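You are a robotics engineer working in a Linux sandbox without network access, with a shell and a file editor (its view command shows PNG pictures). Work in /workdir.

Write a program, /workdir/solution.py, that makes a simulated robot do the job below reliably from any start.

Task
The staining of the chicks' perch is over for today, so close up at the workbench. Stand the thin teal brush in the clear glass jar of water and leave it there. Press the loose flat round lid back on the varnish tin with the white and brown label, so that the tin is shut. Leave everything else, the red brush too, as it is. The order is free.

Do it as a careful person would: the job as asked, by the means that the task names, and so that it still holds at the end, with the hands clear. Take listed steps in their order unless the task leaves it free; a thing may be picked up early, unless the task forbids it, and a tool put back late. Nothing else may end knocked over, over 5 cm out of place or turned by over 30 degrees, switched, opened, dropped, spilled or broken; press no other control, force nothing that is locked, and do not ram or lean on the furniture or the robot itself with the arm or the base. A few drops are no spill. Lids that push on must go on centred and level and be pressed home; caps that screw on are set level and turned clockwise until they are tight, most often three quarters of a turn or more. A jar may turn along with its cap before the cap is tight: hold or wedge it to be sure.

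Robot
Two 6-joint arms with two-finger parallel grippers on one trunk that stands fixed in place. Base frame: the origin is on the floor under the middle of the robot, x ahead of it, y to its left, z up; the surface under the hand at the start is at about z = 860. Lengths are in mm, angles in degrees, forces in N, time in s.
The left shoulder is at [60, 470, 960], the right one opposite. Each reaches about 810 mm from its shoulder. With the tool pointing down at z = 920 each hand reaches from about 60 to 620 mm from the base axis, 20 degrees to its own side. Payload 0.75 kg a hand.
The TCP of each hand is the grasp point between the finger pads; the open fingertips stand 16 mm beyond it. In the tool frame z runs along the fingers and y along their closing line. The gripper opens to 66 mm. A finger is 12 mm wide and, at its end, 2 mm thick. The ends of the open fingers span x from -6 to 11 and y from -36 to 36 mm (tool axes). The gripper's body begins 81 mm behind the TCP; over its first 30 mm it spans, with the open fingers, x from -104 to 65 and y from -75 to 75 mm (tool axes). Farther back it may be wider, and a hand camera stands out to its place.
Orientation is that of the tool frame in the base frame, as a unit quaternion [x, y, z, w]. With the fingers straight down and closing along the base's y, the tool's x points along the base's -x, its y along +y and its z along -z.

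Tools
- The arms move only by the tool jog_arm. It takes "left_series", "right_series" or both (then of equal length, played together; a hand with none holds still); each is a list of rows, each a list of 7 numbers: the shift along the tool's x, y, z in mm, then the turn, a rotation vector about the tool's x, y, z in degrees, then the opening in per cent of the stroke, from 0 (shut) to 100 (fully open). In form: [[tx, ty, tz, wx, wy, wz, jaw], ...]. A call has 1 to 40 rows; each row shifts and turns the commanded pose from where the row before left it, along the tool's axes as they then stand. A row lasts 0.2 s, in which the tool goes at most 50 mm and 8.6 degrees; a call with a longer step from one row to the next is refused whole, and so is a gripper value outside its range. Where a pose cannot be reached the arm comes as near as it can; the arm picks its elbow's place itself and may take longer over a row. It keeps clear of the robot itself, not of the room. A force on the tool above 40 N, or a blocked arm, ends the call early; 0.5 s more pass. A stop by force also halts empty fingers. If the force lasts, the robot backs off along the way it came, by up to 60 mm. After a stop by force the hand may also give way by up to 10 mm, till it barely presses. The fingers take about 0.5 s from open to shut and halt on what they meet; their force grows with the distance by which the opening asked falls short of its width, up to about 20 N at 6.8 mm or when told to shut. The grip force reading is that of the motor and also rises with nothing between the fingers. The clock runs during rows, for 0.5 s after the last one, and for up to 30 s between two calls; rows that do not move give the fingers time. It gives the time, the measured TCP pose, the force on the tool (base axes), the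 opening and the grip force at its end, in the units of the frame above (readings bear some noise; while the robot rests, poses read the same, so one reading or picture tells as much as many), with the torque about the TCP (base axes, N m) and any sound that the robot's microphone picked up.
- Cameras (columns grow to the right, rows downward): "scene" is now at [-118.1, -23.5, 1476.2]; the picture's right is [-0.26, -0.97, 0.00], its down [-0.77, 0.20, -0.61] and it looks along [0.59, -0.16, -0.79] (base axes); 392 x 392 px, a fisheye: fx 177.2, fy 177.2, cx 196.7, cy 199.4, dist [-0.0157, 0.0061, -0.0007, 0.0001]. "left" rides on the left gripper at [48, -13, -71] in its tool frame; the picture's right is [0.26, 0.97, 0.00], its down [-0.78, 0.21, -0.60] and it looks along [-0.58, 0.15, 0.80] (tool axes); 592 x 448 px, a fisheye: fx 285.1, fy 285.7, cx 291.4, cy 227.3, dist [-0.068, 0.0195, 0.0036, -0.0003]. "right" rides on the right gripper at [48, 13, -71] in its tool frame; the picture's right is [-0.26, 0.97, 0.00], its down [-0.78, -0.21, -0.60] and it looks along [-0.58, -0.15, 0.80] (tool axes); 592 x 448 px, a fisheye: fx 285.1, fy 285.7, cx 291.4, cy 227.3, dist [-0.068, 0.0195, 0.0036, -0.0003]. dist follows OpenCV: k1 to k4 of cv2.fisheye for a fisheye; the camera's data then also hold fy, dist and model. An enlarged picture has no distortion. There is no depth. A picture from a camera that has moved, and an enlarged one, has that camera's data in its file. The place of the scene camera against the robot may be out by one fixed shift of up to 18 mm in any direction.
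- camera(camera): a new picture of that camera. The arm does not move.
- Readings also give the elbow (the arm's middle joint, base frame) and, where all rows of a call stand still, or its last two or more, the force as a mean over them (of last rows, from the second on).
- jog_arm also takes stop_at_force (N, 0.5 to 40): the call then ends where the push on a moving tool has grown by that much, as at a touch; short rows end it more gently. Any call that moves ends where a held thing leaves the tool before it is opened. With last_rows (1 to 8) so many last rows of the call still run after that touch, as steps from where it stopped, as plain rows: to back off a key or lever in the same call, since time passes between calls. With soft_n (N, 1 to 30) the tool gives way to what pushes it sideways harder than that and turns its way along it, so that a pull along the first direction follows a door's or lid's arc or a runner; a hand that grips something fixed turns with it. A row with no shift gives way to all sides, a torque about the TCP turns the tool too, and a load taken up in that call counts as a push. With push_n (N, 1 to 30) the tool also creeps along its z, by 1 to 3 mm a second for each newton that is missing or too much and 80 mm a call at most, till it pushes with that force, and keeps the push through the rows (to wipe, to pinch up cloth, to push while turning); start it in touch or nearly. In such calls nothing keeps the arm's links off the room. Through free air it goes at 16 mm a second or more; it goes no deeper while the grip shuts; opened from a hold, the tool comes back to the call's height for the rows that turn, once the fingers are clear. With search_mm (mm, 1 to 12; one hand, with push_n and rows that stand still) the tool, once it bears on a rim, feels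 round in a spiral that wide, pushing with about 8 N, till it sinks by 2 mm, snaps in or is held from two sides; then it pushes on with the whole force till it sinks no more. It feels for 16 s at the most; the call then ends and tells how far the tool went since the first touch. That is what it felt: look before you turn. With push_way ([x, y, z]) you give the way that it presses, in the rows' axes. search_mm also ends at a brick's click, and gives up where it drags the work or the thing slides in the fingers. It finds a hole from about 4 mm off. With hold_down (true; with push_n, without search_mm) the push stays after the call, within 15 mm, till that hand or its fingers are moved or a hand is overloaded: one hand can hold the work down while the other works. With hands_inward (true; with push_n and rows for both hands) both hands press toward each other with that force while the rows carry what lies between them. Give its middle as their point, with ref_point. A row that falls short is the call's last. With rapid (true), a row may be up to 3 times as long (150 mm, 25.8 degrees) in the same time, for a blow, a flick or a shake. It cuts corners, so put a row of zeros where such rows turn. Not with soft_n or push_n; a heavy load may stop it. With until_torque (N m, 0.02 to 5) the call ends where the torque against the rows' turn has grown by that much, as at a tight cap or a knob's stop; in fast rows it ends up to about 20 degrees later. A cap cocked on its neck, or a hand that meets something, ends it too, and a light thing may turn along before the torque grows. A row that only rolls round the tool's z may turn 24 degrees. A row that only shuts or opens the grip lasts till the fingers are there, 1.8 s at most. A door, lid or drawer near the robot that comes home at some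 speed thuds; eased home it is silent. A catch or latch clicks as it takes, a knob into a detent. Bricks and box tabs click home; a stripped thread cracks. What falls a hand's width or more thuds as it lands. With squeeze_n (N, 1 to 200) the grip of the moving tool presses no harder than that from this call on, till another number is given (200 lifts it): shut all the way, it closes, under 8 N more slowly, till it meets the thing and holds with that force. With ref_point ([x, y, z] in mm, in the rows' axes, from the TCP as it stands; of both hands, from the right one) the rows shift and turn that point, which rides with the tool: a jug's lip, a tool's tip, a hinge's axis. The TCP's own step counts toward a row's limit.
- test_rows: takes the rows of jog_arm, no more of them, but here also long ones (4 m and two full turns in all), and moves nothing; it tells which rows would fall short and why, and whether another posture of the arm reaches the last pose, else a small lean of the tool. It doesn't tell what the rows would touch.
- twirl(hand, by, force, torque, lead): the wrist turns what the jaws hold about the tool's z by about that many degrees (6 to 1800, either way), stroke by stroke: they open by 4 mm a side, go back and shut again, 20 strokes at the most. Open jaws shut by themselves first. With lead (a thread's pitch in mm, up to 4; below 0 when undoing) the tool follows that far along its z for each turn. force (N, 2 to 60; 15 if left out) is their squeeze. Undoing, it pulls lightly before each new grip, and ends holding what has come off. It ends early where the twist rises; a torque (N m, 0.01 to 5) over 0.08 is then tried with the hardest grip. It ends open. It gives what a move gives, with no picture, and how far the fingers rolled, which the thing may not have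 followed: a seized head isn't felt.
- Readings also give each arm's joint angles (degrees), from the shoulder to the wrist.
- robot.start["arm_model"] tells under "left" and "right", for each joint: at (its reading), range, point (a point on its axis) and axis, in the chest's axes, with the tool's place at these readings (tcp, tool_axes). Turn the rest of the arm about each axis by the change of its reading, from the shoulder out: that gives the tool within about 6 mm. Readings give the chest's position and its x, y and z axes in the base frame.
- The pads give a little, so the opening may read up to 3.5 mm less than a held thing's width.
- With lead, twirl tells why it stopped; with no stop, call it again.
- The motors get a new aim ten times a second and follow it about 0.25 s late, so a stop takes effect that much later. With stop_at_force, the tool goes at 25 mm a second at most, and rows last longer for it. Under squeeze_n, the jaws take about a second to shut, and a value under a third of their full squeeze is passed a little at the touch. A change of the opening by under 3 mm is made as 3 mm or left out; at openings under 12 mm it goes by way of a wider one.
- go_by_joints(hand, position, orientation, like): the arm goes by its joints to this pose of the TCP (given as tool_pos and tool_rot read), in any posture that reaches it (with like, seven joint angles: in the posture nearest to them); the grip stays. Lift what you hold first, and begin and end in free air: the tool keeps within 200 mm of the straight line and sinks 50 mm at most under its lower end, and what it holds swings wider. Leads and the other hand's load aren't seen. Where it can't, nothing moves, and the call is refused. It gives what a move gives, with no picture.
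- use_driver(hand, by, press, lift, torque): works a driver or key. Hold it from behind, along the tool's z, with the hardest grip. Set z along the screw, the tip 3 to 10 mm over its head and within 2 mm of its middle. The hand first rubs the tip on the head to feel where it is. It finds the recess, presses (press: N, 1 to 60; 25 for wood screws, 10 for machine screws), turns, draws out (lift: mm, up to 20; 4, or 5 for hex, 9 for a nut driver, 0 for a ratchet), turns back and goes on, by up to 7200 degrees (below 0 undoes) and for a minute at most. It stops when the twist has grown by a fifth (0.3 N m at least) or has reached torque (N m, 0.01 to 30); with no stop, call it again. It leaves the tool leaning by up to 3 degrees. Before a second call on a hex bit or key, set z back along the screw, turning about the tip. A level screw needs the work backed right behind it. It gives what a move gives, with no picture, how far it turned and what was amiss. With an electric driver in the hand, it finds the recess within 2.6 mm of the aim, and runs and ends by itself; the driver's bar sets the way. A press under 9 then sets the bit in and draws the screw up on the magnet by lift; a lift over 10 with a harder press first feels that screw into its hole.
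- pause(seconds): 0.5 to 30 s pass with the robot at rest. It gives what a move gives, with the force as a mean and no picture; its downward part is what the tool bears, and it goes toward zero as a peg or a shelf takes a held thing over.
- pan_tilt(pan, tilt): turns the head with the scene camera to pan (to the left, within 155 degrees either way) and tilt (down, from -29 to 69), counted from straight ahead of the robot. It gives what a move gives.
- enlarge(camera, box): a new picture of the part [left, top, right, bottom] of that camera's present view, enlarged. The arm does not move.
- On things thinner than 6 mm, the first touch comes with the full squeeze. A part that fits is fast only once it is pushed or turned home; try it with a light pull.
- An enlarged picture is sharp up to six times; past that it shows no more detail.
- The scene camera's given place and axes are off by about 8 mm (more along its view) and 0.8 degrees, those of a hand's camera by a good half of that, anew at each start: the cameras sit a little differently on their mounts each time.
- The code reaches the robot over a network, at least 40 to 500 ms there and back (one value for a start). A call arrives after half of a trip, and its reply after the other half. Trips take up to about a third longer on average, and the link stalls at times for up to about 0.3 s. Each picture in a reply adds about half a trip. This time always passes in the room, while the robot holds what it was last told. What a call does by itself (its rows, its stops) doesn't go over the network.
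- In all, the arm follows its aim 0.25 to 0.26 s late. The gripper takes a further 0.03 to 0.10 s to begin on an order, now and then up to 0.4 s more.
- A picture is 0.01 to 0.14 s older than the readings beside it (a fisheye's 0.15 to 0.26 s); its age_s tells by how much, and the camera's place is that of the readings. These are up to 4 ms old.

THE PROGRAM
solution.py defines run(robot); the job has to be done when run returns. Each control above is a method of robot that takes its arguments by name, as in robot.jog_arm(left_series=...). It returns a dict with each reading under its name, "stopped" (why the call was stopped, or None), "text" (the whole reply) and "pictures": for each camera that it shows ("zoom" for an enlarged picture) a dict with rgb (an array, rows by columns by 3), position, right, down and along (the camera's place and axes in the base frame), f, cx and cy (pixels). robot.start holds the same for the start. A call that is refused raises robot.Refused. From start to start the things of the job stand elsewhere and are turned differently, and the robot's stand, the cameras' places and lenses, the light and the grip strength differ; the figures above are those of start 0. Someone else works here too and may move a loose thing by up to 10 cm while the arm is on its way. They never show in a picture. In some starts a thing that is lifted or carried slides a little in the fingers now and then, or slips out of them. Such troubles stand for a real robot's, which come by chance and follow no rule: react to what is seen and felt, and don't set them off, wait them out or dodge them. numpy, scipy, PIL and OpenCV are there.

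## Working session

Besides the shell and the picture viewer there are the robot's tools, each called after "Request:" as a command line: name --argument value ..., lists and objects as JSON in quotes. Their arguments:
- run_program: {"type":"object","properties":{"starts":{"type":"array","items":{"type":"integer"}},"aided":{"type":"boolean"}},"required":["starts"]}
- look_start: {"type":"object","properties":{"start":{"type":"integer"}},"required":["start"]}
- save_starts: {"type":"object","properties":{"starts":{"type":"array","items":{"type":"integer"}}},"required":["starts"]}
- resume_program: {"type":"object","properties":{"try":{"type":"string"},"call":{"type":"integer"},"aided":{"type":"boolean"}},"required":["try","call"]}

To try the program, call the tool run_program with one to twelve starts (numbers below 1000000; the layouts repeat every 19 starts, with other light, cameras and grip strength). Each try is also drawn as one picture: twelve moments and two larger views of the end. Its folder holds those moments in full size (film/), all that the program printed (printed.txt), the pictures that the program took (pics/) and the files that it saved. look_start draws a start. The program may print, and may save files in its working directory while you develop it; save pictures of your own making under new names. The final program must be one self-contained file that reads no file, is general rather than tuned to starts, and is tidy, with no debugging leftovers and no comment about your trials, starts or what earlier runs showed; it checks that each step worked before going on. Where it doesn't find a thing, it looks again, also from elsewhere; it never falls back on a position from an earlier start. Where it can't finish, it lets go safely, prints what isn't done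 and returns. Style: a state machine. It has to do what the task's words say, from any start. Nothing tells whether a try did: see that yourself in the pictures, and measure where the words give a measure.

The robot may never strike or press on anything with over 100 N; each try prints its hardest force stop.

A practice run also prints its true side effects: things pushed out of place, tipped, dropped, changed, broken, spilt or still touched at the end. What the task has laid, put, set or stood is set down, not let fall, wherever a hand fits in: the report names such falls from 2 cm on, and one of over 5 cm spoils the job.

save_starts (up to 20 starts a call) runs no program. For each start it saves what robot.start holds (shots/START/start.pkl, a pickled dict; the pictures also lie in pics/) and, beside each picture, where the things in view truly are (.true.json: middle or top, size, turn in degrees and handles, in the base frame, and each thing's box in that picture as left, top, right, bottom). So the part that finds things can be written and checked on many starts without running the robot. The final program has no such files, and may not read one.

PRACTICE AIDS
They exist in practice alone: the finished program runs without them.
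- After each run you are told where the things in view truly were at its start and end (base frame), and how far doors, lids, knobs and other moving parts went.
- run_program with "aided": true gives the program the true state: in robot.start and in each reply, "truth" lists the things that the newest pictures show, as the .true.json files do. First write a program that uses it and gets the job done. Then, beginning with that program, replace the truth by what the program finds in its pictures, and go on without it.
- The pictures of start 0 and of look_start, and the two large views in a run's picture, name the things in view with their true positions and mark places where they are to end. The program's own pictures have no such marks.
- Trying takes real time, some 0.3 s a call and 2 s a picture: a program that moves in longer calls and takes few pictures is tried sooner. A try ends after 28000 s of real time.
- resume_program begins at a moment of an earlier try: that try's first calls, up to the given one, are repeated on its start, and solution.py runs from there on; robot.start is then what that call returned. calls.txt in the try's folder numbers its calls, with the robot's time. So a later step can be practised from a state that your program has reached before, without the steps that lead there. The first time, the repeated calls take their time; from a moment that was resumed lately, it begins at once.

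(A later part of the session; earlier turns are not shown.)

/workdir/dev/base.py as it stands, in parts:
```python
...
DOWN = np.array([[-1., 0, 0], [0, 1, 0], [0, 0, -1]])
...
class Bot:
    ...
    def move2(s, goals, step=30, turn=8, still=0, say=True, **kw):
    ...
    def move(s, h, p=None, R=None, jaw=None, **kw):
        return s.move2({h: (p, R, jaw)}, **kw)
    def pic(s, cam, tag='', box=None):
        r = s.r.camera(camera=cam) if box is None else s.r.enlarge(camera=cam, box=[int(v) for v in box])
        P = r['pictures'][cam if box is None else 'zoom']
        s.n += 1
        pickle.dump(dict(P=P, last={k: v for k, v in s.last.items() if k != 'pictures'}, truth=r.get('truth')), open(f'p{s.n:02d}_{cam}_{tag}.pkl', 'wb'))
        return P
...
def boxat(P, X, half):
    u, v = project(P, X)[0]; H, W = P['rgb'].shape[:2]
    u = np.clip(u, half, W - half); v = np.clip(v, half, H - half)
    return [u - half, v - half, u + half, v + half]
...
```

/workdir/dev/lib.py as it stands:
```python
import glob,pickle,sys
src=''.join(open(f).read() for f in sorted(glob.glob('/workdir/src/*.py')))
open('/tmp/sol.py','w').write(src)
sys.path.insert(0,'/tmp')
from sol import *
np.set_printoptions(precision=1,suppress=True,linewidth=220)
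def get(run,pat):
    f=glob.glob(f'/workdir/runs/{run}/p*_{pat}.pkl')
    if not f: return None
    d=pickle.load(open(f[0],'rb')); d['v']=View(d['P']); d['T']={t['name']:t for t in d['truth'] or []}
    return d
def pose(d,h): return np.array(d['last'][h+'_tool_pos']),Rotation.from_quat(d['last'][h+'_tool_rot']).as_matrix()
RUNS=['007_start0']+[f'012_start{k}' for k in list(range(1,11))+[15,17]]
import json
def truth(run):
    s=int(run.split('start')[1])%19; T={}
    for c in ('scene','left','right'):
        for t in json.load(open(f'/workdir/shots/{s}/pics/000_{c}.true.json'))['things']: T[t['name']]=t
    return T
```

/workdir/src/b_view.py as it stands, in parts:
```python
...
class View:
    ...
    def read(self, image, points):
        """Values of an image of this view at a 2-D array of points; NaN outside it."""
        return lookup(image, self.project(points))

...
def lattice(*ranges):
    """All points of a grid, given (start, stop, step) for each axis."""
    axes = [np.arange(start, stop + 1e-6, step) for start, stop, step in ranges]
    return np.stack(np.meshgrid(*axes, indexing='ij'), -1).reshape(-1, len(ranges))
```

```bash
            joints = joints - [0, 1, 0, 0, 0, 0]
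        return joints

    def route(self, start, end):
        """Postures from one raised posture to another between which the hand stays high."""
        swing = np.abs(end - start)[:5].max()
        high = min(self.lowest(joints) for joints in np.linspace(start, end, 12)) > TRAVEL_HEIGHT - 10
        if np.abs(end - start).max() < 10 or (swing < 70 and high):
            return [end]
        middle = self.raised((start + end) / 2)
        return self.route(start, middle) + self.route(middle, end)

    def travel(self, poses):
        """Go over the things on the bench to the first pose, in a posture that suits the others too."""
        goal = self.posture(poses)
        if goal is None:
            raise Setback(f'the {self.name} arm cannot reach there')
        start = self.raised(self.joints)
        for joints in [start, *self.route(start, self.raised(goal)), goal]:
            if np.abs(joints - self.joints).max() > 2:
                position, axes = self.pose_at(joints)
                self.rig.call('go_by_joints', hand=self.name, position=position.tolist(),
                              orientation=Rotation.from_matrix(axes).as_quat().tolist(),
                              like=np.insert(joints, 2, 0.0).tolist())
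                self.check_hold()

    def park(self):
        self.travel([Pose(self.shoulder + [240, 0, 200], tool_axes(0, 90))])
        self.open(STROKE)

    def jog(self, shift=(0.0, 0.0, 0.0), spin=(0.0, 0.0, 0.0), step=20.0, rest=2, **options):
        """Shift the aim along the base's axes and turn it about the tool's, by up to step mm a row."""
        count = int(np.clip(np.ceil(max(np.linalg.norm(shift) / step, np.linalg.norm(spin) / 5)), 1, 40 - rest))
        shift, spin, axes = np.divide(shift, count), np.divide(spin, count), self.pose.axes
        rows = [[*(shift @ axes @ turn_by(k * spin)), *spin] for k in range(count)] + [[0.0] * 6] * rest
        series = [[*map(float, row), 100 * self.opening / STROKE] for row in rows]
        self.rig.call('jog_arm', **{f'{self.name}_series': series}, **options)
        self.check_hold()

    def reach(self, goal, step=15.0, within=2.0):
        """Go straight to a pose, and make up for what the soft joints leave of the way."""
        for gain in (1.0, 0.8, 0.8):
            position, axes = self.pose
            self.jog(gain * (goal.position - position), gain * turn_vector(axes.T @ goal.axes), step)
            if distance(self.pose.position, goal.position) < within:
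                return

    def press(self, force, shift=(0.0, 0.0, 0.0), rest=3):
        """Bear down with this force while shifting sideways."""
        self.jog(shift, step=4.0, rest=rest, push_n=force, push_way=(-UP @ self.pose.axes).tolist())

    def open(self, opening):
        self.load = None
        if opening != self.opening:
            self.opening = opening
            self.jog(rest=3)

    def check_hold(self):
        if self.load is not None and self.width < 0.8:
            self.load = None
            raise Setback(f'the {self.name} hand is empty')

    def look(self):
        """A view from the hand's camera, put right by what it shows of the open fingertips."""
        view = self.rig.enlarge(self.name, HAND_BOX)
        position, axes = self.pose
        if self.mount_error is None and self.width > 30:
            self.mount_error = find_mount_error(view, position, axes, self.width)
        if self.mount_error is not None:
            view.position += axes @ self.mount_error
        return view


E
cat > src/e_bench.py <<'E'
# ---------------------------------------------------------------- what is on the bench

CLOSE, MEDIUM, WIDE = 30, 42, 54            # half widths of enlargements, in pixels of the scene picture
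FINDERS = {'tin': find_tin, 'jar': find_jar, 'lid': find_lid, 'brush': find_brush}


def middle_of(thing):
    return np.reshape(thing, (-1, 3)).mean(0)


class Bench:
    """Where the scene camera last saw the tin, the jar, the lid and the brush."""

    def __init__(self, rig, arms):
        self.rig, self.arms = rig, arms
        self.things = dict.fromkeys(FINDERS)
        self.pan = self.overview = self.height_error = None

    def __getitem__(self, name):
        if self.things[name] is None:
            raise Setback(f'the {name} is not to be seen')
        return self.things[name]

    def turn_head(self, pan):
        if pan != self.pan:
            self.rig.call('pan_tilt', pan=pan, tilt=50)
            self.rig.call('pause', seconds=0.5)
            self.pan, self.overview = pan, View(self.rig.call('camera', camera='scene')['pictures']['scene'])

    def view(self, point, half=CLOSE):
        middle = np.clip(self.overview.project(point), half, self.overview.size - half).round()
        view = self.rig.enlarge('scene', [*(middle - half), *(middle + half)])
        view.position[2] -= self.height_error or 0.0
        return view

    def sweep(self):
        for y in (30, -250, 310):
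            yield self.view(np.array([380.0, y, BENCH + 20]), WIDE)

    def other_views(self):
        """Views with the head turned, then from the hands."""
        for pan in (35, -35):
            self.turn_head(pan)
            yield from self.sweep()
        for arm in self.arms:
            views = []
            for y in (330, 90):
                arm.travel([Pose(np.array([300.0, arm.side * y, 1120.0]), tool_axes(0, 80))])
                views.append(arm.look())
                views[-1].position -= arm.offset
            arm.park()
            yield from views

    def search(self, name, views):
        """Find a thing in one of the views, and then closely if the scene camera can."""
        for view in views:
            rough = FINDERS[name](view)
            if rough is not None:
                close = FINDERS[name](self.view(middle_of(rough)))
                return rough if close is None else close
        return None

    def track(self, name):
        """Where a thing is now; it is sought first where it was."""
        last = self.things[name]
        found = None if last is None else FINDERS[name](self.view(middle_of(last)))
        return found if found is not None and distance(found, last) < 20 else self.search(name, self.sweep())

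    def locate(self, name):
        """Find a thing afresh while the arms are parked, from elsewhere too if need be."""
        self.turn_head(0)
        found = self.track(name)
        if found is None:
            found = self.search(name, self.other_views())
            self.turn_head(0)
        self.things[name] = found
        return found is not None

    def gauge_camera(self):
        """Learn from the tin's known height how much too high the scene camera's given place is."""
        if self.height_error is None and self.locate('tin'):
            top = fit_tin(self.view(self['tin']))
            self.height_error = None if top is None else top[2] - TIN_TOP

    def moved(self, *names):
        """Look at these things again, and tell whether one of them has been moved."""
        shifts = [0.0]
        for name in names:
            found = None if self.things[name] is None else self.track(name)
            if found is not None:
                shifts.append(distance(found, self.things[name]))
                self.things[name] = found
        return max(shifts) > 12

    def walls(self, *names):
        """Points on the jar or the tin, for keeping clear of them."""
        sizes = {'jar': (JAR_RADIUS, JAR_HEIGHT), 'tin': (TIN_RADIUS, TIN_HEIGHT)}
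        seen = [cylinder(self.things[name], *sizes[name]) for name in names if self.things[name] is not None]
        return np.concatenate([np.zeros((0, 3)), *seen])

    def sight_line(self, point):
        """Points from a place toward the scene camera, for keeping the hand out of the picture."""
        return point + np.outer(np.arange(0.0, 300.0, 6.0), unit(self.overview.position - point))

    def bearing(self, point):
        return heading(point - self.overview.position)


E
cat > src/f_plan.py <<'E'
# ---------------------------------------------------------------- choosing how to hold the hand

Plan = namedtuple('Plan', 'arm poses')

GRIP_FROM_END = 32.0                        # where the brush's handle is taken
BRUSH_OPENING, LID_OPENING = 32.0, 40.0
BRUSH_LEAN = 8.0                            # away from the hand, so that it comes to rest on the far rim
TIP_OVER_JAR = JAR_TOP + 35
FINGER_SPOT = 27.0                          # from the lid's middle to where it is pressed, beside the wet dab
LID_FROM_EDGE = 19.0                        # from the bench's edge to the middle of the lid that is to be pinched
PINCH_DIP, LAYING_DIP = 30.0, 4.0
LAYING_OFFSET = 27.0                        # the lid is laid this far short, so that the lower finger clears the tin


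def best_plan(options, purpose):
    """The cheapest of (cost, room, arm, poses) that its arm can follow; a lack of room adds to the cost."""
    for _, room, arm, poses in sorted(options, key=lambda option: option[0] + 4 * max(0.0, 18 - option[1])):
        poses = [Pose(position + arm.offset, axes) for position, axes in poses]
        if room > 3 and arm.posture(poses) is not None:
            return Plan(arm, poses)
    raise Setback(f'there is no room or reach to {purpose}')


def touching(point, axes):
    """The pose in which the ends of the shut fingers just touch a level surface at this point."""
    position = point - axes @ FINGERTIP
    return Pose(position + 6 * abs(axes[2, 0]) * UP, axes)


def brush_grip(brush, axes):
    return touching(at_height(brush[0] + GRIP_FROM_END * unit(brush[1] - brush[0]), BENCH), axes)


def plan_grasp(bench):
    """Poses to look at the brush, to grip it with the bristles toward the tool's x, and to lift it."""
    brush, walls, options = bench['brush'], bench.walls('jar', 'tin'), []
    for tilt, cant, skew in product(range(-30, 31, 10), (0, -8, 8), (0, -10, 10)):
        axes = tool_axes(heading(brush[0] - brush[1]) + skew, 90 + tilt) @ turn('x', cant)
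        grip = brush_grip(brush, axes)
        poses = [Pose(grip.position + axes @ [70, 0, -95], axes), grip, Pose(grip.position + 50 * UP, axes)]
        room = min(clearance(poses[0], STROKE, walls) - 10, clearance(grip, BRUSH_OPENING, walls))
        cost = abs(tilt) + 3 * abs(cant) + 2 * abs(skew)
        options += [(cost + 0.2 * distance(arm.shoulder, bench['jar']), room, arm, poses) for arm in bench.arms]
    return best_plan(options, 'take the brush')


def plan_standing(bench, arm):
    """Poses with the held brush's tip over the jar and on its floor, and for drawing back."""
    jar, (end, tip), options = bench['jar'], arm.load, []
    way, walls = unit(tip - end), bench.walls('jar', 'tin')
    for swing, lean in product(range(-135, 136, 15), (BRUSH_LEAN, 0.0)):
        bearing = bench.bearing(jar) + swing
        axes = tool_axes(bearing, lean + np.degrees(np.arcsin(way[2])))
        aim = jar - lean * spokes(bearing)
        poses = [Pose(at_height(aim, z) - axes @ tip, axes) for z in (TIP_OVER_JAR, BENCH + JAR_FLOOR)]
        poses.append(Pose(poses[1].position - 45 * spokes(bearing) + 25 * UP, axes))
        handle = poses[0].position + axes @ (end + (HANDLE_LENGTH - 40) * way)
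        sight = min(clearance(poses[0], 10, bench.sight_line(point)) for point in (handle, jar))
        room = min(clearance(poses[1], BRUSH_OPENING, walls), sight)
        options.append((0.3 * abs(swing + 80 * arm.side) + 4 * (BRUSH_LEAN - lean), room, arm, poses))
    return best_plan(options, 'stand the brush in the jar')


def plan_slide(bench, lid, goal, walls):
    """Poses to look at the lid, to touch it beside the dab, and to have slid it to the goal."""
    options = []
    for arm, side, lean, swing in product(bench.arms, (-90, 90), (0, 8, 16, 24, 32, 40), range(-90, 91, 30)):
        spot = FINGER_SPOT * spokes(bench.bearing(goal) + side) + (LID_HEIGHT - DAB_HEIGHT) * UP
        outward = turn_by(lean * spokes(heading(lid - arm.shoulder) - 90))
        axes = outward @ tool_axes(bench.bearing(goal) + swing, 90)
        poses = [touching(place + spot, axes) for place in (lid - 70 * axes[:, 2], lid, goal)]
        room = min(clearance(poses[0], STROKE, walls) - 10, clearance(poses[1], 0, walls),
                   clearance(poses[2], 0, walls))
        hidden = max(0.0, DAB_RADIUS - clearance(poses[2], 0, bench.sight_line(goal)))
        cost = 1.5 * lean + 0.1 * abs(swing) + 5 * hidden + 0.1 * distance(arm.shoulder, lid + spot)
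        options.append((cost, room, arm, poses))
    return best_plan(options, 'slide the lid')


def pinch_poses(lid, axes):
    """Poses to look at the overhanging lid, before it, around its edge, and with it lifted."""
    inward = unit(flat(axes[:, 2]))
    return [Pose(lid - back * inward + rise * UP, axes) for back, rise in ((95, 55), (80, 12), (47, 5), (47, 80))]


def plan_pinch(bench):
    lid, walls, options = at_height(bench['lid'], BENCH + DAB_HEIGHT), bench.walls('jar', 'tin'), []
    for arm, bearing in product(bench.arms, (0, -15, 15)):
        poses = pinch_poses(lid, tool_axes(bearing, PINCH_DIP, -90 * arm.side))
        room = min(clearance(pose, LID_OPENING, walls) for pose in poses)
        options.append((2 * abs(bearing) + 0.2 * distance(arm.shoulder, lid), room, arm, poses))
    return best_plan(options, 'pinch the lid')


def laying_place(tin, axes):
    """Where the middle of the held lid is to be when the fingers open."""
    return at_height(tin, TIN_TOP + DAB_HEIGHT + 3) - LAYING_OFFSET * unit(flat(axes[:, 2]))


def plan_laying(bench, arm):
    """Poses with the held lid over the tin and on it, and for drawing back."""
    tin, walls, options = bench['tin'], bench.walls('jar'), []
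    for bearing in range(-90, 91, 10):
        axes = tool_axes(bearing, LAYING_DIP, -90 * arm.side)
        place = laying_place(tin, axes)
        down = place - axes @ middle_of(arm.load)
        poses = [Pose(position, axes) for position in (down + 40 * UP, down, down - 50 * spokes(bearing))]
        room = min(clearance(pose, LID_OPENING, walls) for pose in poses)
        hidden = max(0.0, TIN_RADIUS + 5 - clearance(poses[1], 0, bench.sight_line(tin)))
        options.append((0.3 * abs(bearing) + hidden, room, arm, poses))
    return best_plan(options, 'lay the lid on the tin')


E
cat > src/g_job.py <<'E'
# ---------------------------------------------------------------- the state machine

class State(Enum):
    """Each state is named after the method that carries it out and returns the next one."""
    SURVEY = 'survey'
    SLIDE_LID_OUT = 'slide_lid_out'
    PINCH_LID = 'pinch_lid'
    LAY_LID = 'lay_lid'
    PRESS_LID = 'press_lid'
    TAKE_BRUSH = 'take_brush'
    STAND_BRUSH = 'stand_brush'
    RECOVER = 'recover'
    DONE = 'done'


MOST_TRIES, MOST_SETBACKS = 7, 14


class Job:
    def __init__(self, robot):
        self.rig = Rig(robot)
        self.arms = [Arm(self.rig, 'left'), Arm(self.rig, 'right')]
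        self.bench = Bench(self.rig, self.arms)
        self.tries = Counter()
        self.taken = None                   # the arm that holds a thing, and the poses that would put it back
        self.snapped = self.tin_shut = self.brush_standing = False

    def run(self):
        state = State.SURVEY
        while state is not State.DONE:
            self.tries[state] += 1
            try:
                if self.spent(state) and state not in (State.SURVEY, State.RECOVER):
                    raise Setback('tried too often')
                state = getattr(self, state.value)()
            except Setback as setback:
                print(f'{state.value}: {setback}')
                state = State.RECOVER
        if not self.tin_shut:
            print('Not done: the lid is not pressed home on the varnish tin.')
        if not self.brush_standing:
            print('Not done: the teal brush does not stand in the jar.')
        if self.tin_shut and self.brush_standing:
            print('Done: the tin is shut and the teal brush stands in the jar.')

    def spent(self, *states):
        return any(self.tries[state] > MOST_TRIES for state in states)

    def survey(self):
        """With the hands out of the way, see how things stand and what is to be done next."""
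        bench = self.bench
        for arm in self.arms:
            arm.park()
        bench.gauge_camera()
        tin, jar, lid = (bench.locate(name) for name in ('tin', 'jar', 'lid'))
        self.tin_shut = tin and lid and self.snapped and self.lid_on_tin(8)
        self.brush_standing = jar and brush_in_jar(bench.view(bench['jar'] + 50 * UP, MEDIUM), bench['jar'])
        lid_steps = (State.SLIDE_LID_OUT, State.PINCH_LID, State.LAY_LID, State.PRESS_LID)
        if tin and lid and not self.tin_shut and not self.spent(*lid_steps):
            return State.PRESS_LID if self.lid_on_tin(TIN_RADIUS) else State.SLIDE_LID_OUT
        if jar and not self.brush_standing and not self.spent(State.TAKE_BRUSH, State.STAND_BRUSH):
            return State.TAKE_BRUSH if bench.locate('brush') else State.DONE
        return State.DONE

    def lid_on_tin(self, within):
        lid = self.bench['lid']
        return lid[2] > TIN_TOP - 30 and np.linalg.norm(flat(lid - self.bench['tin'])) < within

    def begin(self, plan):
        """Clear the other arm away and take the open hand to the plan's first pose."""
        for arm in self.arms:
            if arm is not plan.arm:
                arm.park()
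        plan.arm.open(STROKE)
        plan.arm.travel(plan.poses)
        plan.arm.jog()
        return plan

    # ------------------------------------------------------------ the lid

    def see_lid(self, surface, view=None):
        """Where the scene camera sees the lid, which lies on a surface of this height."""
        view = view or self.bench.view(self.bench['lid'])
        lid = find_lid(view, surface)
        if lid is None or abs(lid[2] - surface) > 50:
            raise Setback('the lid is not where it should be')
        self.bench.things['lid'] = view.levelled(lid, surface + DAB_HEIGHT)
        return self.bench['lid']

    def fix_lid(self, arm, surface):
        """Where the hand's camera sees the lid; this also ties the arm's readings to the scene camera."""
        lid = find_lid(arm.look(), surface)
        seen = self.see_lid(surface)
        if lid is None or distance(lid, seen) > 55:
            raise Setback('the hand does not see the lid')
        arm.offset = flat(lid - seen)
        return lid

    def touch_lid(self, surface, goal, *obstacles):
        """Set shut fingers on the lid so that they can slide it to the goal; None if things have been moved."""
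        bench = self.bench
        planned = bench['lid']
        plan = plan_slide(bench, planned, goal, bench.walls(*obstacles))
        arm, (_, (position, axes), _) = plan
        from_lid = position - arm.offset - planned
        self.begin(plan)
        if bench.moved('lid', 'tin', 'jar'):
            return None
        position = self.fix_lid(arm, surface) + from_lid
        arm.opening = 0.0
        arm.reach(Pose(position + 8 * UP, axes))
        if distance(self.see_lid(surface), planned) > 12:
            raise Setback('the lid has been moved')
        arm.press(SLIDING_FORCE, rest=8)
        return arm

    def slide_lid(self, arm, miss, within):
        """Draw the touched lid along until what miss() sees of the way left is short enough."""
        left = miss()
        finger = arm.pose.position - self.bench['lid']
        for _ in range(14):
            if np.linalg.norm(left) < within:
                return
            arm.press(SLIDING_FORCE, limited(0.8 * left, 35))
            left = miss()
            if distance(arm.pose.position - self.bench['lid'], finger) > 16:
                break
        raise Setback('the lid does not follow the fingers')

    def edge_place(self):
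        """The nearest place at the bench's edge to which the lid can be slid without meeting anything."""
        bench, lid = self.bench, self.see_lid(BENCH)
        edge = find_edge(bench.view(lid - 60 * AHEAD, WIDE), lid)
        if edge is None:
            raise Setback("the bench's edge is not to be seen")
        walls = flat(bench.walls('jar', 'tin'))
        for aside in sorted(range(-150, 151, 15), key=abs):
            place = np.array([edge + LID_FROM_EDGE, lid[1] + aside, lid[2]])
            gaps = [np.linalg.norm(walls - flat(point), axis=1).min() for point in np.linspace(lid, place, 12)]
            if min(gaps) > min(gaps[0] - 1, LID_RADIUS + 10) and gaps[-1] > LID_RADIUS + 20:
                return place
        raise Setback("the lid's way to the edge is blocked")

    def slide_lid_out(self):
        """Slide the lid until its near side overhangs the bench."""
        goal = self.edge_place()
        if distance(goal, self.bench['lid']) < 7:
            return State.PINCH_LID
        arm = self.touch_lid(BENCH, goal, 'jar', 'tin')
        if arm is None:
            return State.SLIDE_LID_OUT
        self.slide_lid(arm, lambda: (goal - self.see_lid(BENCH)) * [1, 0.5, 0], 3.0)
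        arm.jog(60 * UP, step=10)
        return State.PINCH_LID if abs(self.see_lid(BENCH)[0] - goal[0]) < 7 else State.SLIDE_LID_OUT

    def pinch_lid(self):
        """Take the overhanging edge of the lid between the fingers and lift it."""
        arm, poses = self.begin(plan_pinch(self.bench))
        axes = poses[0].axes
        if self.bench.moved('lid'):
            return State.SURVEY
        poses = pinch_poses(self.fix_lid(arm, BENCH), axes)
        arm.opening = LID_OPENING
        arm.reach(poses[1], within=3)
        planned = self.bench['lid']
        lid = self.fix_lid(arm, BENCH)
        if distance(self.bench['lid'], planned) > 6:
            raise Setback('the lid has been moved')
        _, before, around, lifted = pinch_poses(lid, axes)
        arm.reach(around, step=6)
        for arm.opening, rise in ((26.0, 7), (0.0, 6)):
            arm.jog(rise * UP, rest=3)
        self.taken = Plan(arm, [lifted, Pose(around.position + 12 * UP, axes), before])
        arm.load = [0, 0, LID_RADIUS] + LID_RADIUS * spokes(np.arange(0.0, 360.0, 45.0))[:, [0, 2, 1]]
        arm.check_hold()
        arm.reach(lifted, step=8, within=15)
        return State.LAY_LID

    def lay_lid(self):
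        """Carry the lid to the tin and lay it on the rim, a little short of the middle."""
        bench, arm = self.bench, self.taken.arm
        _, poses = plan_laying(bench, arm)
        axes, planned = poses[0].axes, bench['tin']
        arm.travel([Pose(poses[0].position + 70 * UP, axes), *poses])
        if bench.moved('tin', 'jar'):
            return State.LAY_LID
        arm.reach(poses[0], within=10)
        for height in (12, 0, 0, 0, 0):
            view = bench.view(at_height(bench['tin'], TIN_TOP - 20), CLOSE + 3)
            tin, lid = find_tin(view), find_lid(view, TIN_TOP + 20)
            bench.things['tin'] = bench['tin'] if tin is None else tin
            if lid is None:
                raise Setback('the lid is not seen in the hand')
            if distance(bench['tin'], planned) > 20:
                return State.LAY_LID
            miss = laying_place(bench['tin'], axes) - lid
            if np.linalg.norm(miss) < 3:
                break
            arm.reach(Pose(arm.pose.position + miss + height * UP, axes), step=5)
        arm.open(22.0)
        arm.jog(poses[2].position - poses[1].position, step=8)
        self.see_lid(TIN_TOP, bench.view(at_height(bench['tin'], TIN_TOP)))
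        return State.PRESS_LID

    def lid_to_tin(self):
        """The way from the middle of the lid that lies on the tin to the middle of the rim."""
        view = self.bench.view(self.bench['tin'] + 15 * UP)
        tin = find_tin(view)
        if tin is not None:
            self.bench.things['tin'] = tin
        return flat(self.bench['tin'] - self.see_lid(TIN_TOP, view))

    def press_lid(self):
        """Slide the lid to the middle of the rim and press it until it is heard to snap."""
        way = self.lid_to_tin()
        self.rig.heard = ''
        arm = self.touch_lid(TIN_TOP, self.bench['lid'] + way, 'jar')
        if arm is None:
            return State.SURVEY
        for aside in [np.zeros(3), *(2.5 * spokes(np.array([0.0, 180.0, 90.0, 270.0])))]:
            self.slide_lid(arm, lambda: (self.lid_to_tin() + aside) * ('snap' not in self.rig.heard), 1.5)
            for force in PRESSING_FORCES:
                arm.press(force, rest=8)
            self.snapped = 'snap' in self.rig.heard
            if self.snapped:
                break
            arm.press(SLIDING_FORCE, rest=8)
        arm.reach(Pose(arm.pose.position + 35 * UP, arm.pose.axes), step=6, within=10)
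        if not self.snapped:
            raise Setback('the lid has not snapped on')
        return State.SURVEY

    # ------------------------------------------------------------ the brush

    def take_brush(self):
        """Grip the brush near the end of its handle and lift it."""
        bench = self.bench
        arm, poses = self.begin(plan_grasp(bench))
        if bench.moved('brush', 'jar', 'tin'):
            return State.TAKE_BRUSH
        brush = find_brush(arm.look())
        if brush is None or distance(brush, bench['brush']) > 55:
            raise Setback('the hand does not see the brush')
        arm.offset = flat(middle_of(brush) - middle_of(bench['brush']))
        way, axes = unit(brush[1] - brush[0]), poses[1].axes
        arm.opening = BRUSH_OPENING
        arm.reach(Pose(brush_grip(brush, axes).position + 22 * UP, axes), within=4)
        ends = [end for handle in find_handles(arm.look()) for end in handle if distance(end, brush[0]) < 15]
        if not ends:
            raise Setback('the brush has been moved')
        grip = brush_grip(brush + ends[0] - brush[0], axes)
        arm.reach(Pose(grip.position + 5 * UP, axes), step=6, within=3)
        arm.press(TOUCHING_FORCE, rest=5)
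        arm.opening = 0.0
        arm.jog(rest=4)
        lifted = Pose(grip.position + 50 * UP, axes)
        self.taken = Plan(arm, [lifted, Pose(grip.position + 3 * UP, axes), lifted])
        held = (ends[0] + GRIP_FROM_END * way - arm.pose.position) @ arm.pose.axes * [1, 0, 1]
        arm.load = held + np.outer([-GRIP_FROM_END, BRUSH_LENGTH - GRIP_FROM_END], unit(way @ axes * [1, 0, 1]))
        arm.check_hold()
        arm.reach(lifted, step=8, within=15)
        return State.STAND_BRUSH

    def stand_brush(self):
        """Turn the bristles down, lower them to the jar's floor and let the handle lean on the rim."""
        bench, arm = self.bench, self.taken.arm
        _, (over, down, back) = plan_standing(bench, arm)
        aim = over.position + over.axes @ arm.load[1] - arm.offset - bench['jar']
        arm.travel([over, down, back])
        arm.reach(over, within=6)
        if bench.moved('jar', 'tin'):
            return State.STAND_BRUSH
        for _ in range(5):
            view = bench.view(at_height(bench['jar'], JAR_TOP + 40), MEDIUM)
            end, tip = arm.pose.position - arm.offset + arm.load @ arm.pose.axes.T
            way = unit(tip - end)
            brush, jar = find_held_brush(view, end + HANDLE_LENGTH * way, way), find_jar(view)
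            if brush is None:
                raise Setback('the brush is not seen in the hand')
            if (jar is None or distance(jar, bench['jar']) > 5) and bench.moved('jar'):
                return State.STAND_BRUSH
            miss = bench['jar'] + aim - brush[0]
            if np.linalg.norm(flat(miss)) < 4:
                break
            arm.reach(Pose(arm.pose.position + miss, over.axes))
        else:
            raise Setback('the brush does not come over the jar')
        arm.reach(Pose(arm.pose.position + miss + down.position - over.position, over.axes), step=8, within=6)
        arm.open(BRUSH_OPENING)
        arm.jog(back.position - down.position, step=8)
        return State.SURVEY

    # ------------------------------------------------------------ after a setback

    def recover(self):
        """Put back whatever is still held, and take the hands away."""
        for arm, step in product(self.arms, (self.put_back, self.draw_back, Arm.park)):
            try:
                step(arm)
            except Setback as setback:
                print(f'recover: {setback}')
        return State.SURVEY if self.tries[State.RECOVER] < MOST_SETBACKS else State.DONE

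    def put_back(self, arm):
        arm.check_hold()
        if arm.load is not None:
            _, down, away = self.taken.poses
            arm.travel(self.taken.poses)
            arm.reach(down, step=6, within=4)
            arm.open(BRUSH_OPENING)
            arm.reach(away, step=8, within=10)

    @staticmethod
    def draw_back(arm):
        if arm.lowest(arm.joints) < TRAVEL_HEIGHT:
            arm.jog(-40 * arm.pose.axes[:, 2], step=8)


def run(robot):
    Job(robot).run()
E
sed -i 's/^MOST_TRIES, MOST_SETBACKS = 7, 14/&\nTOUCHING_FORCE, SLIDING_FORCE, PRESSING_FORCES = 1.5, 4.0, (14.0, 27.0)/' src/g_job.py
cat > dev/harness.py <<'E'


# ======== dev harness
import pickle as _pk, inspect as _ins
np.set_printoptions(precision=1, suppress=True, linewidth=220)
_T = {}; _N = [0]; _K = {'teal brush': 'br', 'water jar': 'jar', 'wood varnish tin': 'tin', 'lid': 'lid'}
def _f(v): return None if v is None else np.round(np.asarray(v, float), 1).tolist()
class _Spy:
    def __init__(s, r): s.r = r; s.start = r.start; s.Refused = r.Refused
    def __getattr__(s, tool):
        def call(**a):
            _N[0] += 1
            r = getattr(s.r, tool)(**a); ch = []
            t = r.get('truth') or []
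            for th in (t.get('things', t) if isinstance(t, dict) else t):
                k = _K.get(th['name'])
                if k:
                    v = [int(c) for c in th['centre']] + [int(th['yaw']), int(th['tilt'])] + ([int(th['foot_top_z'][0])] if k in ('br', 'lid') else [])
                    if _T.get(k) != v: ch.append(f'{k}={v}')
                    _T[k] = v
            extra = [l for l in r['text'].split('\n') if not l.startswith(('left', 'right', 'chest', 'head ', 'clock'))]
            who = '<'.join(f.function for f in _ins.stack(0)[2:5])
            if tool in ('jog_arm', 'go_by_joints'):
                h = a.get('hand') or ('left' if 'left_series' in a else 'right')
                print(f'#{_N[0]} t{r["clock"]} {h[0]} {who}', a.get('push_n', ''), r[h + '_tool_pos'], 'F', r[h + '_ft_force'], 'w', r[h + '_width'], *ch, *extra)
            elif tool == 'enlarge':
                P = dict(r['pictures']['zoom']); P['rgb'] = cv2.imencode('.png', np.asarray(P['rgb']))[1]
                _pk.dump(dict(P=P, last={k: v for k, v in r.items() if k not in ('pictures', 'truth')}, truth=r.get('truth'), who=who, T=dict(_T), dz=_J[0].bench.height_error), open(f'p{_N[0]:03d}_{a["camera"]}.pkl', 'wb'))
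                print(f'#{_N[0]} pic {a["camera"]} {who}', *ch)
            return r
        return call
def _wrap(name):
    g = globals()[name]
    def w(*a, **k):
        r = g(*a, **k); print('     ', name, _f(r)); return r
    globals()[name] = w
    for k in FINDERS:
        if FINDERS[k] is g: FINDERS[k] = w
for _n in ('find_tin', 'find_jar', 'find_lid', 'find_brush', 'find_edge', 'find_held_brush', 'brush_in_jar', 'find_mount_error'): _wrap(_n)
_bp = best_plan
def best_plan(options, purpose):
    p = _bp(options, purpose)
    o = [o for o in options if o[2] is p.arm and np.allclose(o[3][0].axes, p.poses[0].axes) and np.allclose(o[3][0].position + p.arm.offset, p.poses[0].position)][0]
    print('  PLAN', purpose, p.arm.name, 'cost/room', _f(o[:2]), 'z', _f(p.poses[0].axes[:, 2] * 10), 'q', _f(p.arm.posture(p.poses)), 'off', _f(p.arm.offset)); return p
def _st(n):
    g = getattr(Job, n)
    def w(self): print('STATE', n); return g(self)
    setattr(Job, n, w)
for _s in State:
    if _s is not State.DONE: _st(_s.value)
_J = []
def run(robot):
    _J.append(Job(_Spy(robot))); _J[0].run()
    print('END', {s.value: n for s, n in _J[0].tries.items() if n > 1}, _T)
E
cat > mk.sh <<'E'
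#!/bin/sh
# mk.sh dev|final
cd /workdir; cat src/*.py > solution.py; [ "$1" = dev ] && cat dev/harness.py >> solution.py; python -c "import solution" && wc -l solution.py
E
chmod +x mk.sh; ./mk.sh dev
cat > dev/plans.py <<'E'
import sys,time; sys.path.insert(0,'/workdir/dev')
from lib import *
class O: position=np.array([-110,0,1480.])
def mk(s):
    T=truth(f'start{s}'); arms=[Arm(None,'left'),Arm(None,'right')]; b=Bench(None,arms); b.overview=O
    br=T['teal brush']; b.things=dict(tin=np.array(T['wood varnish tin']['centre']),jar=np.array(T['water jar']['centre']),lid=np.array(T['lid']['centre']),brush=br['centre']+np.outer([-99.5,99.5],spokes(br['yaw'])))
    return b
def d(p):
    z=p.poses[0].axes[:,2]; q=p.arm.posture(p.poses); assert distance(p.arm.pose_at(q).position,p.poses[0].position)<.01 and np.allclose(p.arm.pose_at(q).axes,p.poses[0].axes,atol=1e-6)
    return f'{p.arm.name[0]} az{heading(z):.0f} dip{-np.degrees(np.arcsin(np.clip(z[2],-1,1))):.0f} q{q[3:].round().astype(int).tolist()}'
def allplans(b,edge):
    o=[]
    def t(f):
        try: p=f(); o.append(d(p)); return p
        except Setback as e: o.append('FAIL '+str(e)[29:])
    p=t(lambda:plan_grasp(b))
    if p:
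        ax=p.poses[1].axes; way=unit(b['brush'][1]-b['brush'][0]); p.arm.load=np.array([3.5,0,11])+np.outer([-32,167],unit(way@ax*[1,0,1])); t(lambda:plan_standing(b,p.arm))
    g=b['lid'].copy(); g[0]=edge+19
    t(lambda:plan_slide(b,b['lid'],g,b.walls('jar','tin'))); b.things['lid']=g
    p=t(lambda:plan_pinch(b))
    if p:
        p.arm.load=np.array([[0,0,49.5]]); p=t(lambda:plan_laying(b,p.arm))
        if p: t(lambda:plan_slide(b,laying_place(b['tin'],p.poses[0].axes),at_height(b['tin'],979),b.walls('jar')))
    return o
if __name__=='__main__':
    for s in range(19): b=mk(s); print(s,' | '.join(allplans(b,b['lid'][0]-80)))
E
time python dev/plans.py
```

```text
1229 solution.py
0 l az90 dip90 q[0, 72, 133] | l az-65 dip8 q[-86, -28, 81] | r az55 dip66 q[1, 38, 135] | r az0 dip30 q[-58, 79, -132] | r az50 dip4 q[-60, -61, 125] | r az4 dip90 q[0, 92, 24]
1 l az24 dip69 q[-24, 65, 123] | l az-50 dip-20 q[-36, -62, 32] | r az62 dip58 q[2, 28, 35] | r az0 dip30 q[-58, 82, -143] | r az80 dip4 q[-58, -52, 132] | l az-53 dip74 q[0, 85, -4]
2 l az-55 dip60 q[-8, 27, 13] | FAIL stand the brush in the jar | r az55 dip58 q[3, 26, 103] | r az0 dip30 q[-58, 79, -132] | r az50 dip4 q[-48, -55, 119] | r az10 dip90 q[0, 97, 20]
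3 l az-86 dip90 q[0, 74, -31] | l az-64 dip8 q[-85, -28, 80] | r az59 dip58 q[3, 26, 129] | r az0 dip30 q[-58, 80, -137] | r az60 dip4 q[-52, -57, 122] | r az14 dip90 q[0, 97, 24]
4 l az11 dip90 q[0, 74, 53] | l az-73 dip8 q[89, 30, -94] | r az55 dip58 q[3, 26, 103] | r az0 dip30 q[-58, 79, -132] | r az50 dip4 q[-43, -53, 117] | r az10 dip90 q[0, 95, 23]
5 l az-22 dip82 q[-6, 67, 133] | l az-59 dip8 q[-84, -27, 79] | r az59 dip58 q[3, 27, 40] | r az0 dip30 q[-58, 80, -137] | r az50 dip4 q[-43, -51, 118] | r az14 dip90 q[0, 103, 17]
6 l az-87 dip60 q[34, 55, -85] | FAIL stand the brush in the jar | r az59 dip58 q[3, 26, 129] | r az0 dip30 q[-58, 80, -137] | r az50 dip4 q[-37, -51, 113] | r az11 dip90 q[0, 96, 24]
7 l az92 dip90 q[0, 75, 147] | l az-72 dip8 q[86, 35, -90] | r az50 dip58 q[3, 26, 124] | r az0 dip30 q[-63, 74, -134] | r az50 dip4 q[-58, -60, 124] | r az7 dip90 q[0, 97, 17]
8 l az165 dip90 q[0, 72, -168] | l az-61 dip8 q[-83, -26, 79] | r az62 dip58 q[2, 28, 35] | r az0 dip30 q[-58, 82, -143] | r az70 dip4 q[-50, -49, 125] | r az49 dip74 q[1, 84, -11]
9 l az-53 dip60 q[23, 31, -41] | FAIL stand the brush in the jar | l az-61 dip50 q[5, 19, 19] | r az0 dip30 q[-62, 77, -145] | r az60 dip4 q[-54, -56, 124] | r az16 dip90 q[0, 102, 20]
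10 l az-179 dip90 q[0, 74, -133] | l az-76 dip8 q[85, 33, -89] | r az51 dip66 q[1, 39, 47] | r az0 dip30 q[-56, 79, -128] | r az50 dip4 q[-58, -60, 124] | r az7 dip90 q[0, 96, 18]
11 l az53 dip90 q[0, 77, 91] | l az-74 dip8 q[-89, -27, 84] | r az55 dip58 q[3, 26, 103] | r az0 dip30 q[-58, 79, -132] | r az50 dip4 q[-49, -55, 121] | r az11 dip90 q[0, 99, 18]
12 l az4 dip90 q[0, 74, 40] | l az-62 dip8 q[-88, -33, 82] | r az54 dip58 q[3, 27, 32] | r az0 dip30 q[-63, 75, -139] | r az50 dip4 q[-47, -52, 120] | r az13 dip90 q[0, 105, 16]
13 l az-100 dip70 q[22, 58, -78] | l az-74 dip-20 q[-37, -56, 35] | r az51 dip66 q[1, 39, 137] | r az0 dip30 q[-56, 79, -128] | r az50 dip4 q[-51, -57, 121] | r az7 dip90 q[0, 93, 24]
14 l az7 dip90 q[0, 72, 34] | l az-54 dip8 q[-85, -28, 80] | r az59 dip58 q[3, 26, 129] | r az0 dip30 q[-58, 80, -137] | r az50 dip4 q[-37, -51, 113] | r az11 dip90 q[0, 95, 24]
15 l az-13 dip70 q[-17, 64, 57] | l az-63 dip-20 q[-37, -59, 34] | r az50 dip58 q[3, 27, 35] | r az0 dip30 q[-63, 74, -134] | r az60 dip4 q[-52, -55, 123] | r az16 dip90 q[0, 103, 20]
16 l az-81 dip90 q[0, 73, -50] | l az-76 dip8 q[86, 32, -91] | r az55 dip58 q[3, 26, 103] | r az0 dip30 q[-58, 79, -132] | r az50 dip4 q[-55, -57, 124] | r az9 dip90 q[0, 99, 16]
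17 l az-101 dip80 q[6, 73, -37] | l az-63 dip-2 q[-55, -34, 51] | r az51 dip66 q[1, 39, 47] | r az0 dip30 q[-56, 79, -128] | r az50 dip4 q[-61, -60, 127] | r az8 dip90 q[0, 101, 13]
18 l az-80 dip70 q[22, 58, -79] | l az-59 dip-20 q[-32, -59, 29] | r az59 dip58 q[3, 27, 40] | r az0 dip30 q[-58, 80, -137] | r az60 dip4 q[-40, -51, 116] | r az-41 dip90 q[0, 102, 83]
real	0m5.175s
user	0m5.314s
sys	0m0.052s
```

```bash
cd /workdir && wc -l src/* && cat > solution.py <<E
$(cat dev/base.py)
def run(robot):
    b = Bot(robot)
    b.move2({'left': ([300, 470, 1160], DOWN, 100), 'right': ([300, -470, 1160], DOWN, 100)}, step=45, say=False)
    b.last = robot.pan_tilt(pan=0, tilt=50); S = b.pic('scene')
    p = np.array([400, 100, 1150.]); h = 'left'
    d = p - S['position']; d /= np.linalg.norm(d); z = np.cross(d, [0, 0, 1]); z /= np.linalg.norm(z)
    for tag, R, jaw in (('side', np.column_stack([np.cross(d, z), d, z]), 0), ('back', np.column_stack([d, np.cross(z, d), z]), 0), ('front', np.column_stack([-d, np.cross(z, -d), z]), 100)):
        b.last = robot.go_by_joints(hand=h, position=list(p), orientation=list(Rot.from_matrix(R).as_quat()))
        b.cmd[h] = (p, R); b.move(h, jaw=jaw, still=4)
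        b.pic('scene', tag, boxat(S, p - 80 * z, 42))
    print(b.last.keys())
E
```

```text
   85 src/a_head.py
  141 src/b_view.py
  203 src/c_find.py
  204 src/d_arm.py
  108 src/e_bench.py
  113 src/f_plan.py
  321 src/g_job.py
 1175 total
```

Request:
run_program --starts '[0]' --aided true

```text
start 0: the program ran to its end; ended at 17 s after 12 calls; force stops 0; side effects: none; picture: runs/013_start0/film.png
truly, at the start (base frame, mm): teal brush middle [302.0, 244.0, 865.0], turned -90.0 degrees; water jar middle [415.0, 93.0, 915.0], turned 65.0 degrees; wood varnish tin middle [408.0, -257.0, 918.0], turned 91.0 degrees; lid middle [290.0, -140.0, 862.0], turned -90.0 degrees; short perch rail middle [535.0, 360.0, 879.0], turned -89.0 degrees; stain cup middle [560.0, -70.0, 896.0], turned -90.0 degrees; open stain tin middle [550.0, -440.0, 918.0], turned -90.0 degrees; right bench drawer middle [416.0, -190.0, 730.0], slid to 0.0 (shut 0.0, open 330.0)
truly, at the end (base frame, mm): teal brush middle [302.0, 244.0, 865.0], turned -90.0 degrees; water jar middle [415.0, 93.0, 915.0], turned 65.0 degrees; wood varnish tin middle [408.0, -257.0, 918.0], turned 91.0 degrees; stain cup middle [560.0, -70.0, 896.0], turned -90.0 degrees; open stain tin middle [550.0, -440.0, 918.0], turned -90.0 degrees; red brush middle [650.0, 130.0, 865.0], turned -86.0 degrees; short perch rail middle [535.0, 360.0, 879.0], turned -89.0 degrees; lid middle [290.0, -140.0, 862.0], turned -90.0 degrees; wide paint brush middle [715.0, 120.0, 868.0], turned -87.0 degrees
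truly, parts that move: right bench drawer slides from 0 (shut) to 330 (open) mm: 0 at the start, 0 to 0 on the way, 0 at the end
left t 8.1 cmd [ 400.  100. 1150.] err [ 0.7 -0.1 -3.4] rot [ 0.5  0.2 -0.1] F [1.1, -1.0, 5.2] w 0.0 16.1 None
left t 11.7 cmd [ 400.  100. 1150.] err [ 1.2  0.2 -4.4] rot [0.3 1.3 0.1] F [1.8, 0.2, 5.9] w 0.0 15.4 None
left t 16.8 cmd [ 400.  100. 1150.] err [ 0.7 -0.1 -5.7] rot [ 0.5  0.4 -0.1] F [-1.5, 1.3, 1.3] w 65.6 0.0 None
dict_keys(['stopped', 'text', 'clock', 'left_tool_pos', 'left_tool_rot', 'left_ft_force', 'left_mean force', 'left_ft_torque', 'left_width', 'left_grasp_force', 'left_joint angles', 'left_elbow', 'right_tool_pos', 'right_tool_rot', 'right_ft_force', 'right_mean force', 'right_ft_torque', 'right_width', 'right_grasp_force', 'right_joint angles', 'right_elbow', "left joints allow a turn about the tool's z of", 'chest position', 'chest axes', 'head pan, tilt', 'truth', 'pictures'])
```

```bash
cd /workdir && cat > /tmp/t2.py <<'E'
import sys,time; sys.path.insert(0,'dev')
from lib import *
ims=[]
for tag,ax in (('side',0),('back',1),('front',1)):
    d=get('013_start0','scene_'+tag); v=d['v']; p,R=pose(d,'left'); v.position+=[-.7,-6.6,2.6]
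    g=lattice((-230,30,.5),(-130,130,.5)); X=p+g[:,:1]*R[:,2]+g[:,1:]*R[:,ax]
    im=(np.nan_to_num(v.read(v.rgb,X.reshape(521,521,3))-12).clip(0,255)/255)**.55*255; im=np.ascontiguousarray(im[...,::-1].astype(np.uint8))
    for a in range(-100,101,50): im[::4,260+2*a]=(0,0,255)
    for a in range(-200,1,50): im[460+2*a,::4]=(0,0,255)
    ims.append(im)
cv2.imwrite('v/a.png',np.hstack(ims))
E
python /tmp/t2.py
```

```text
(no output)
```

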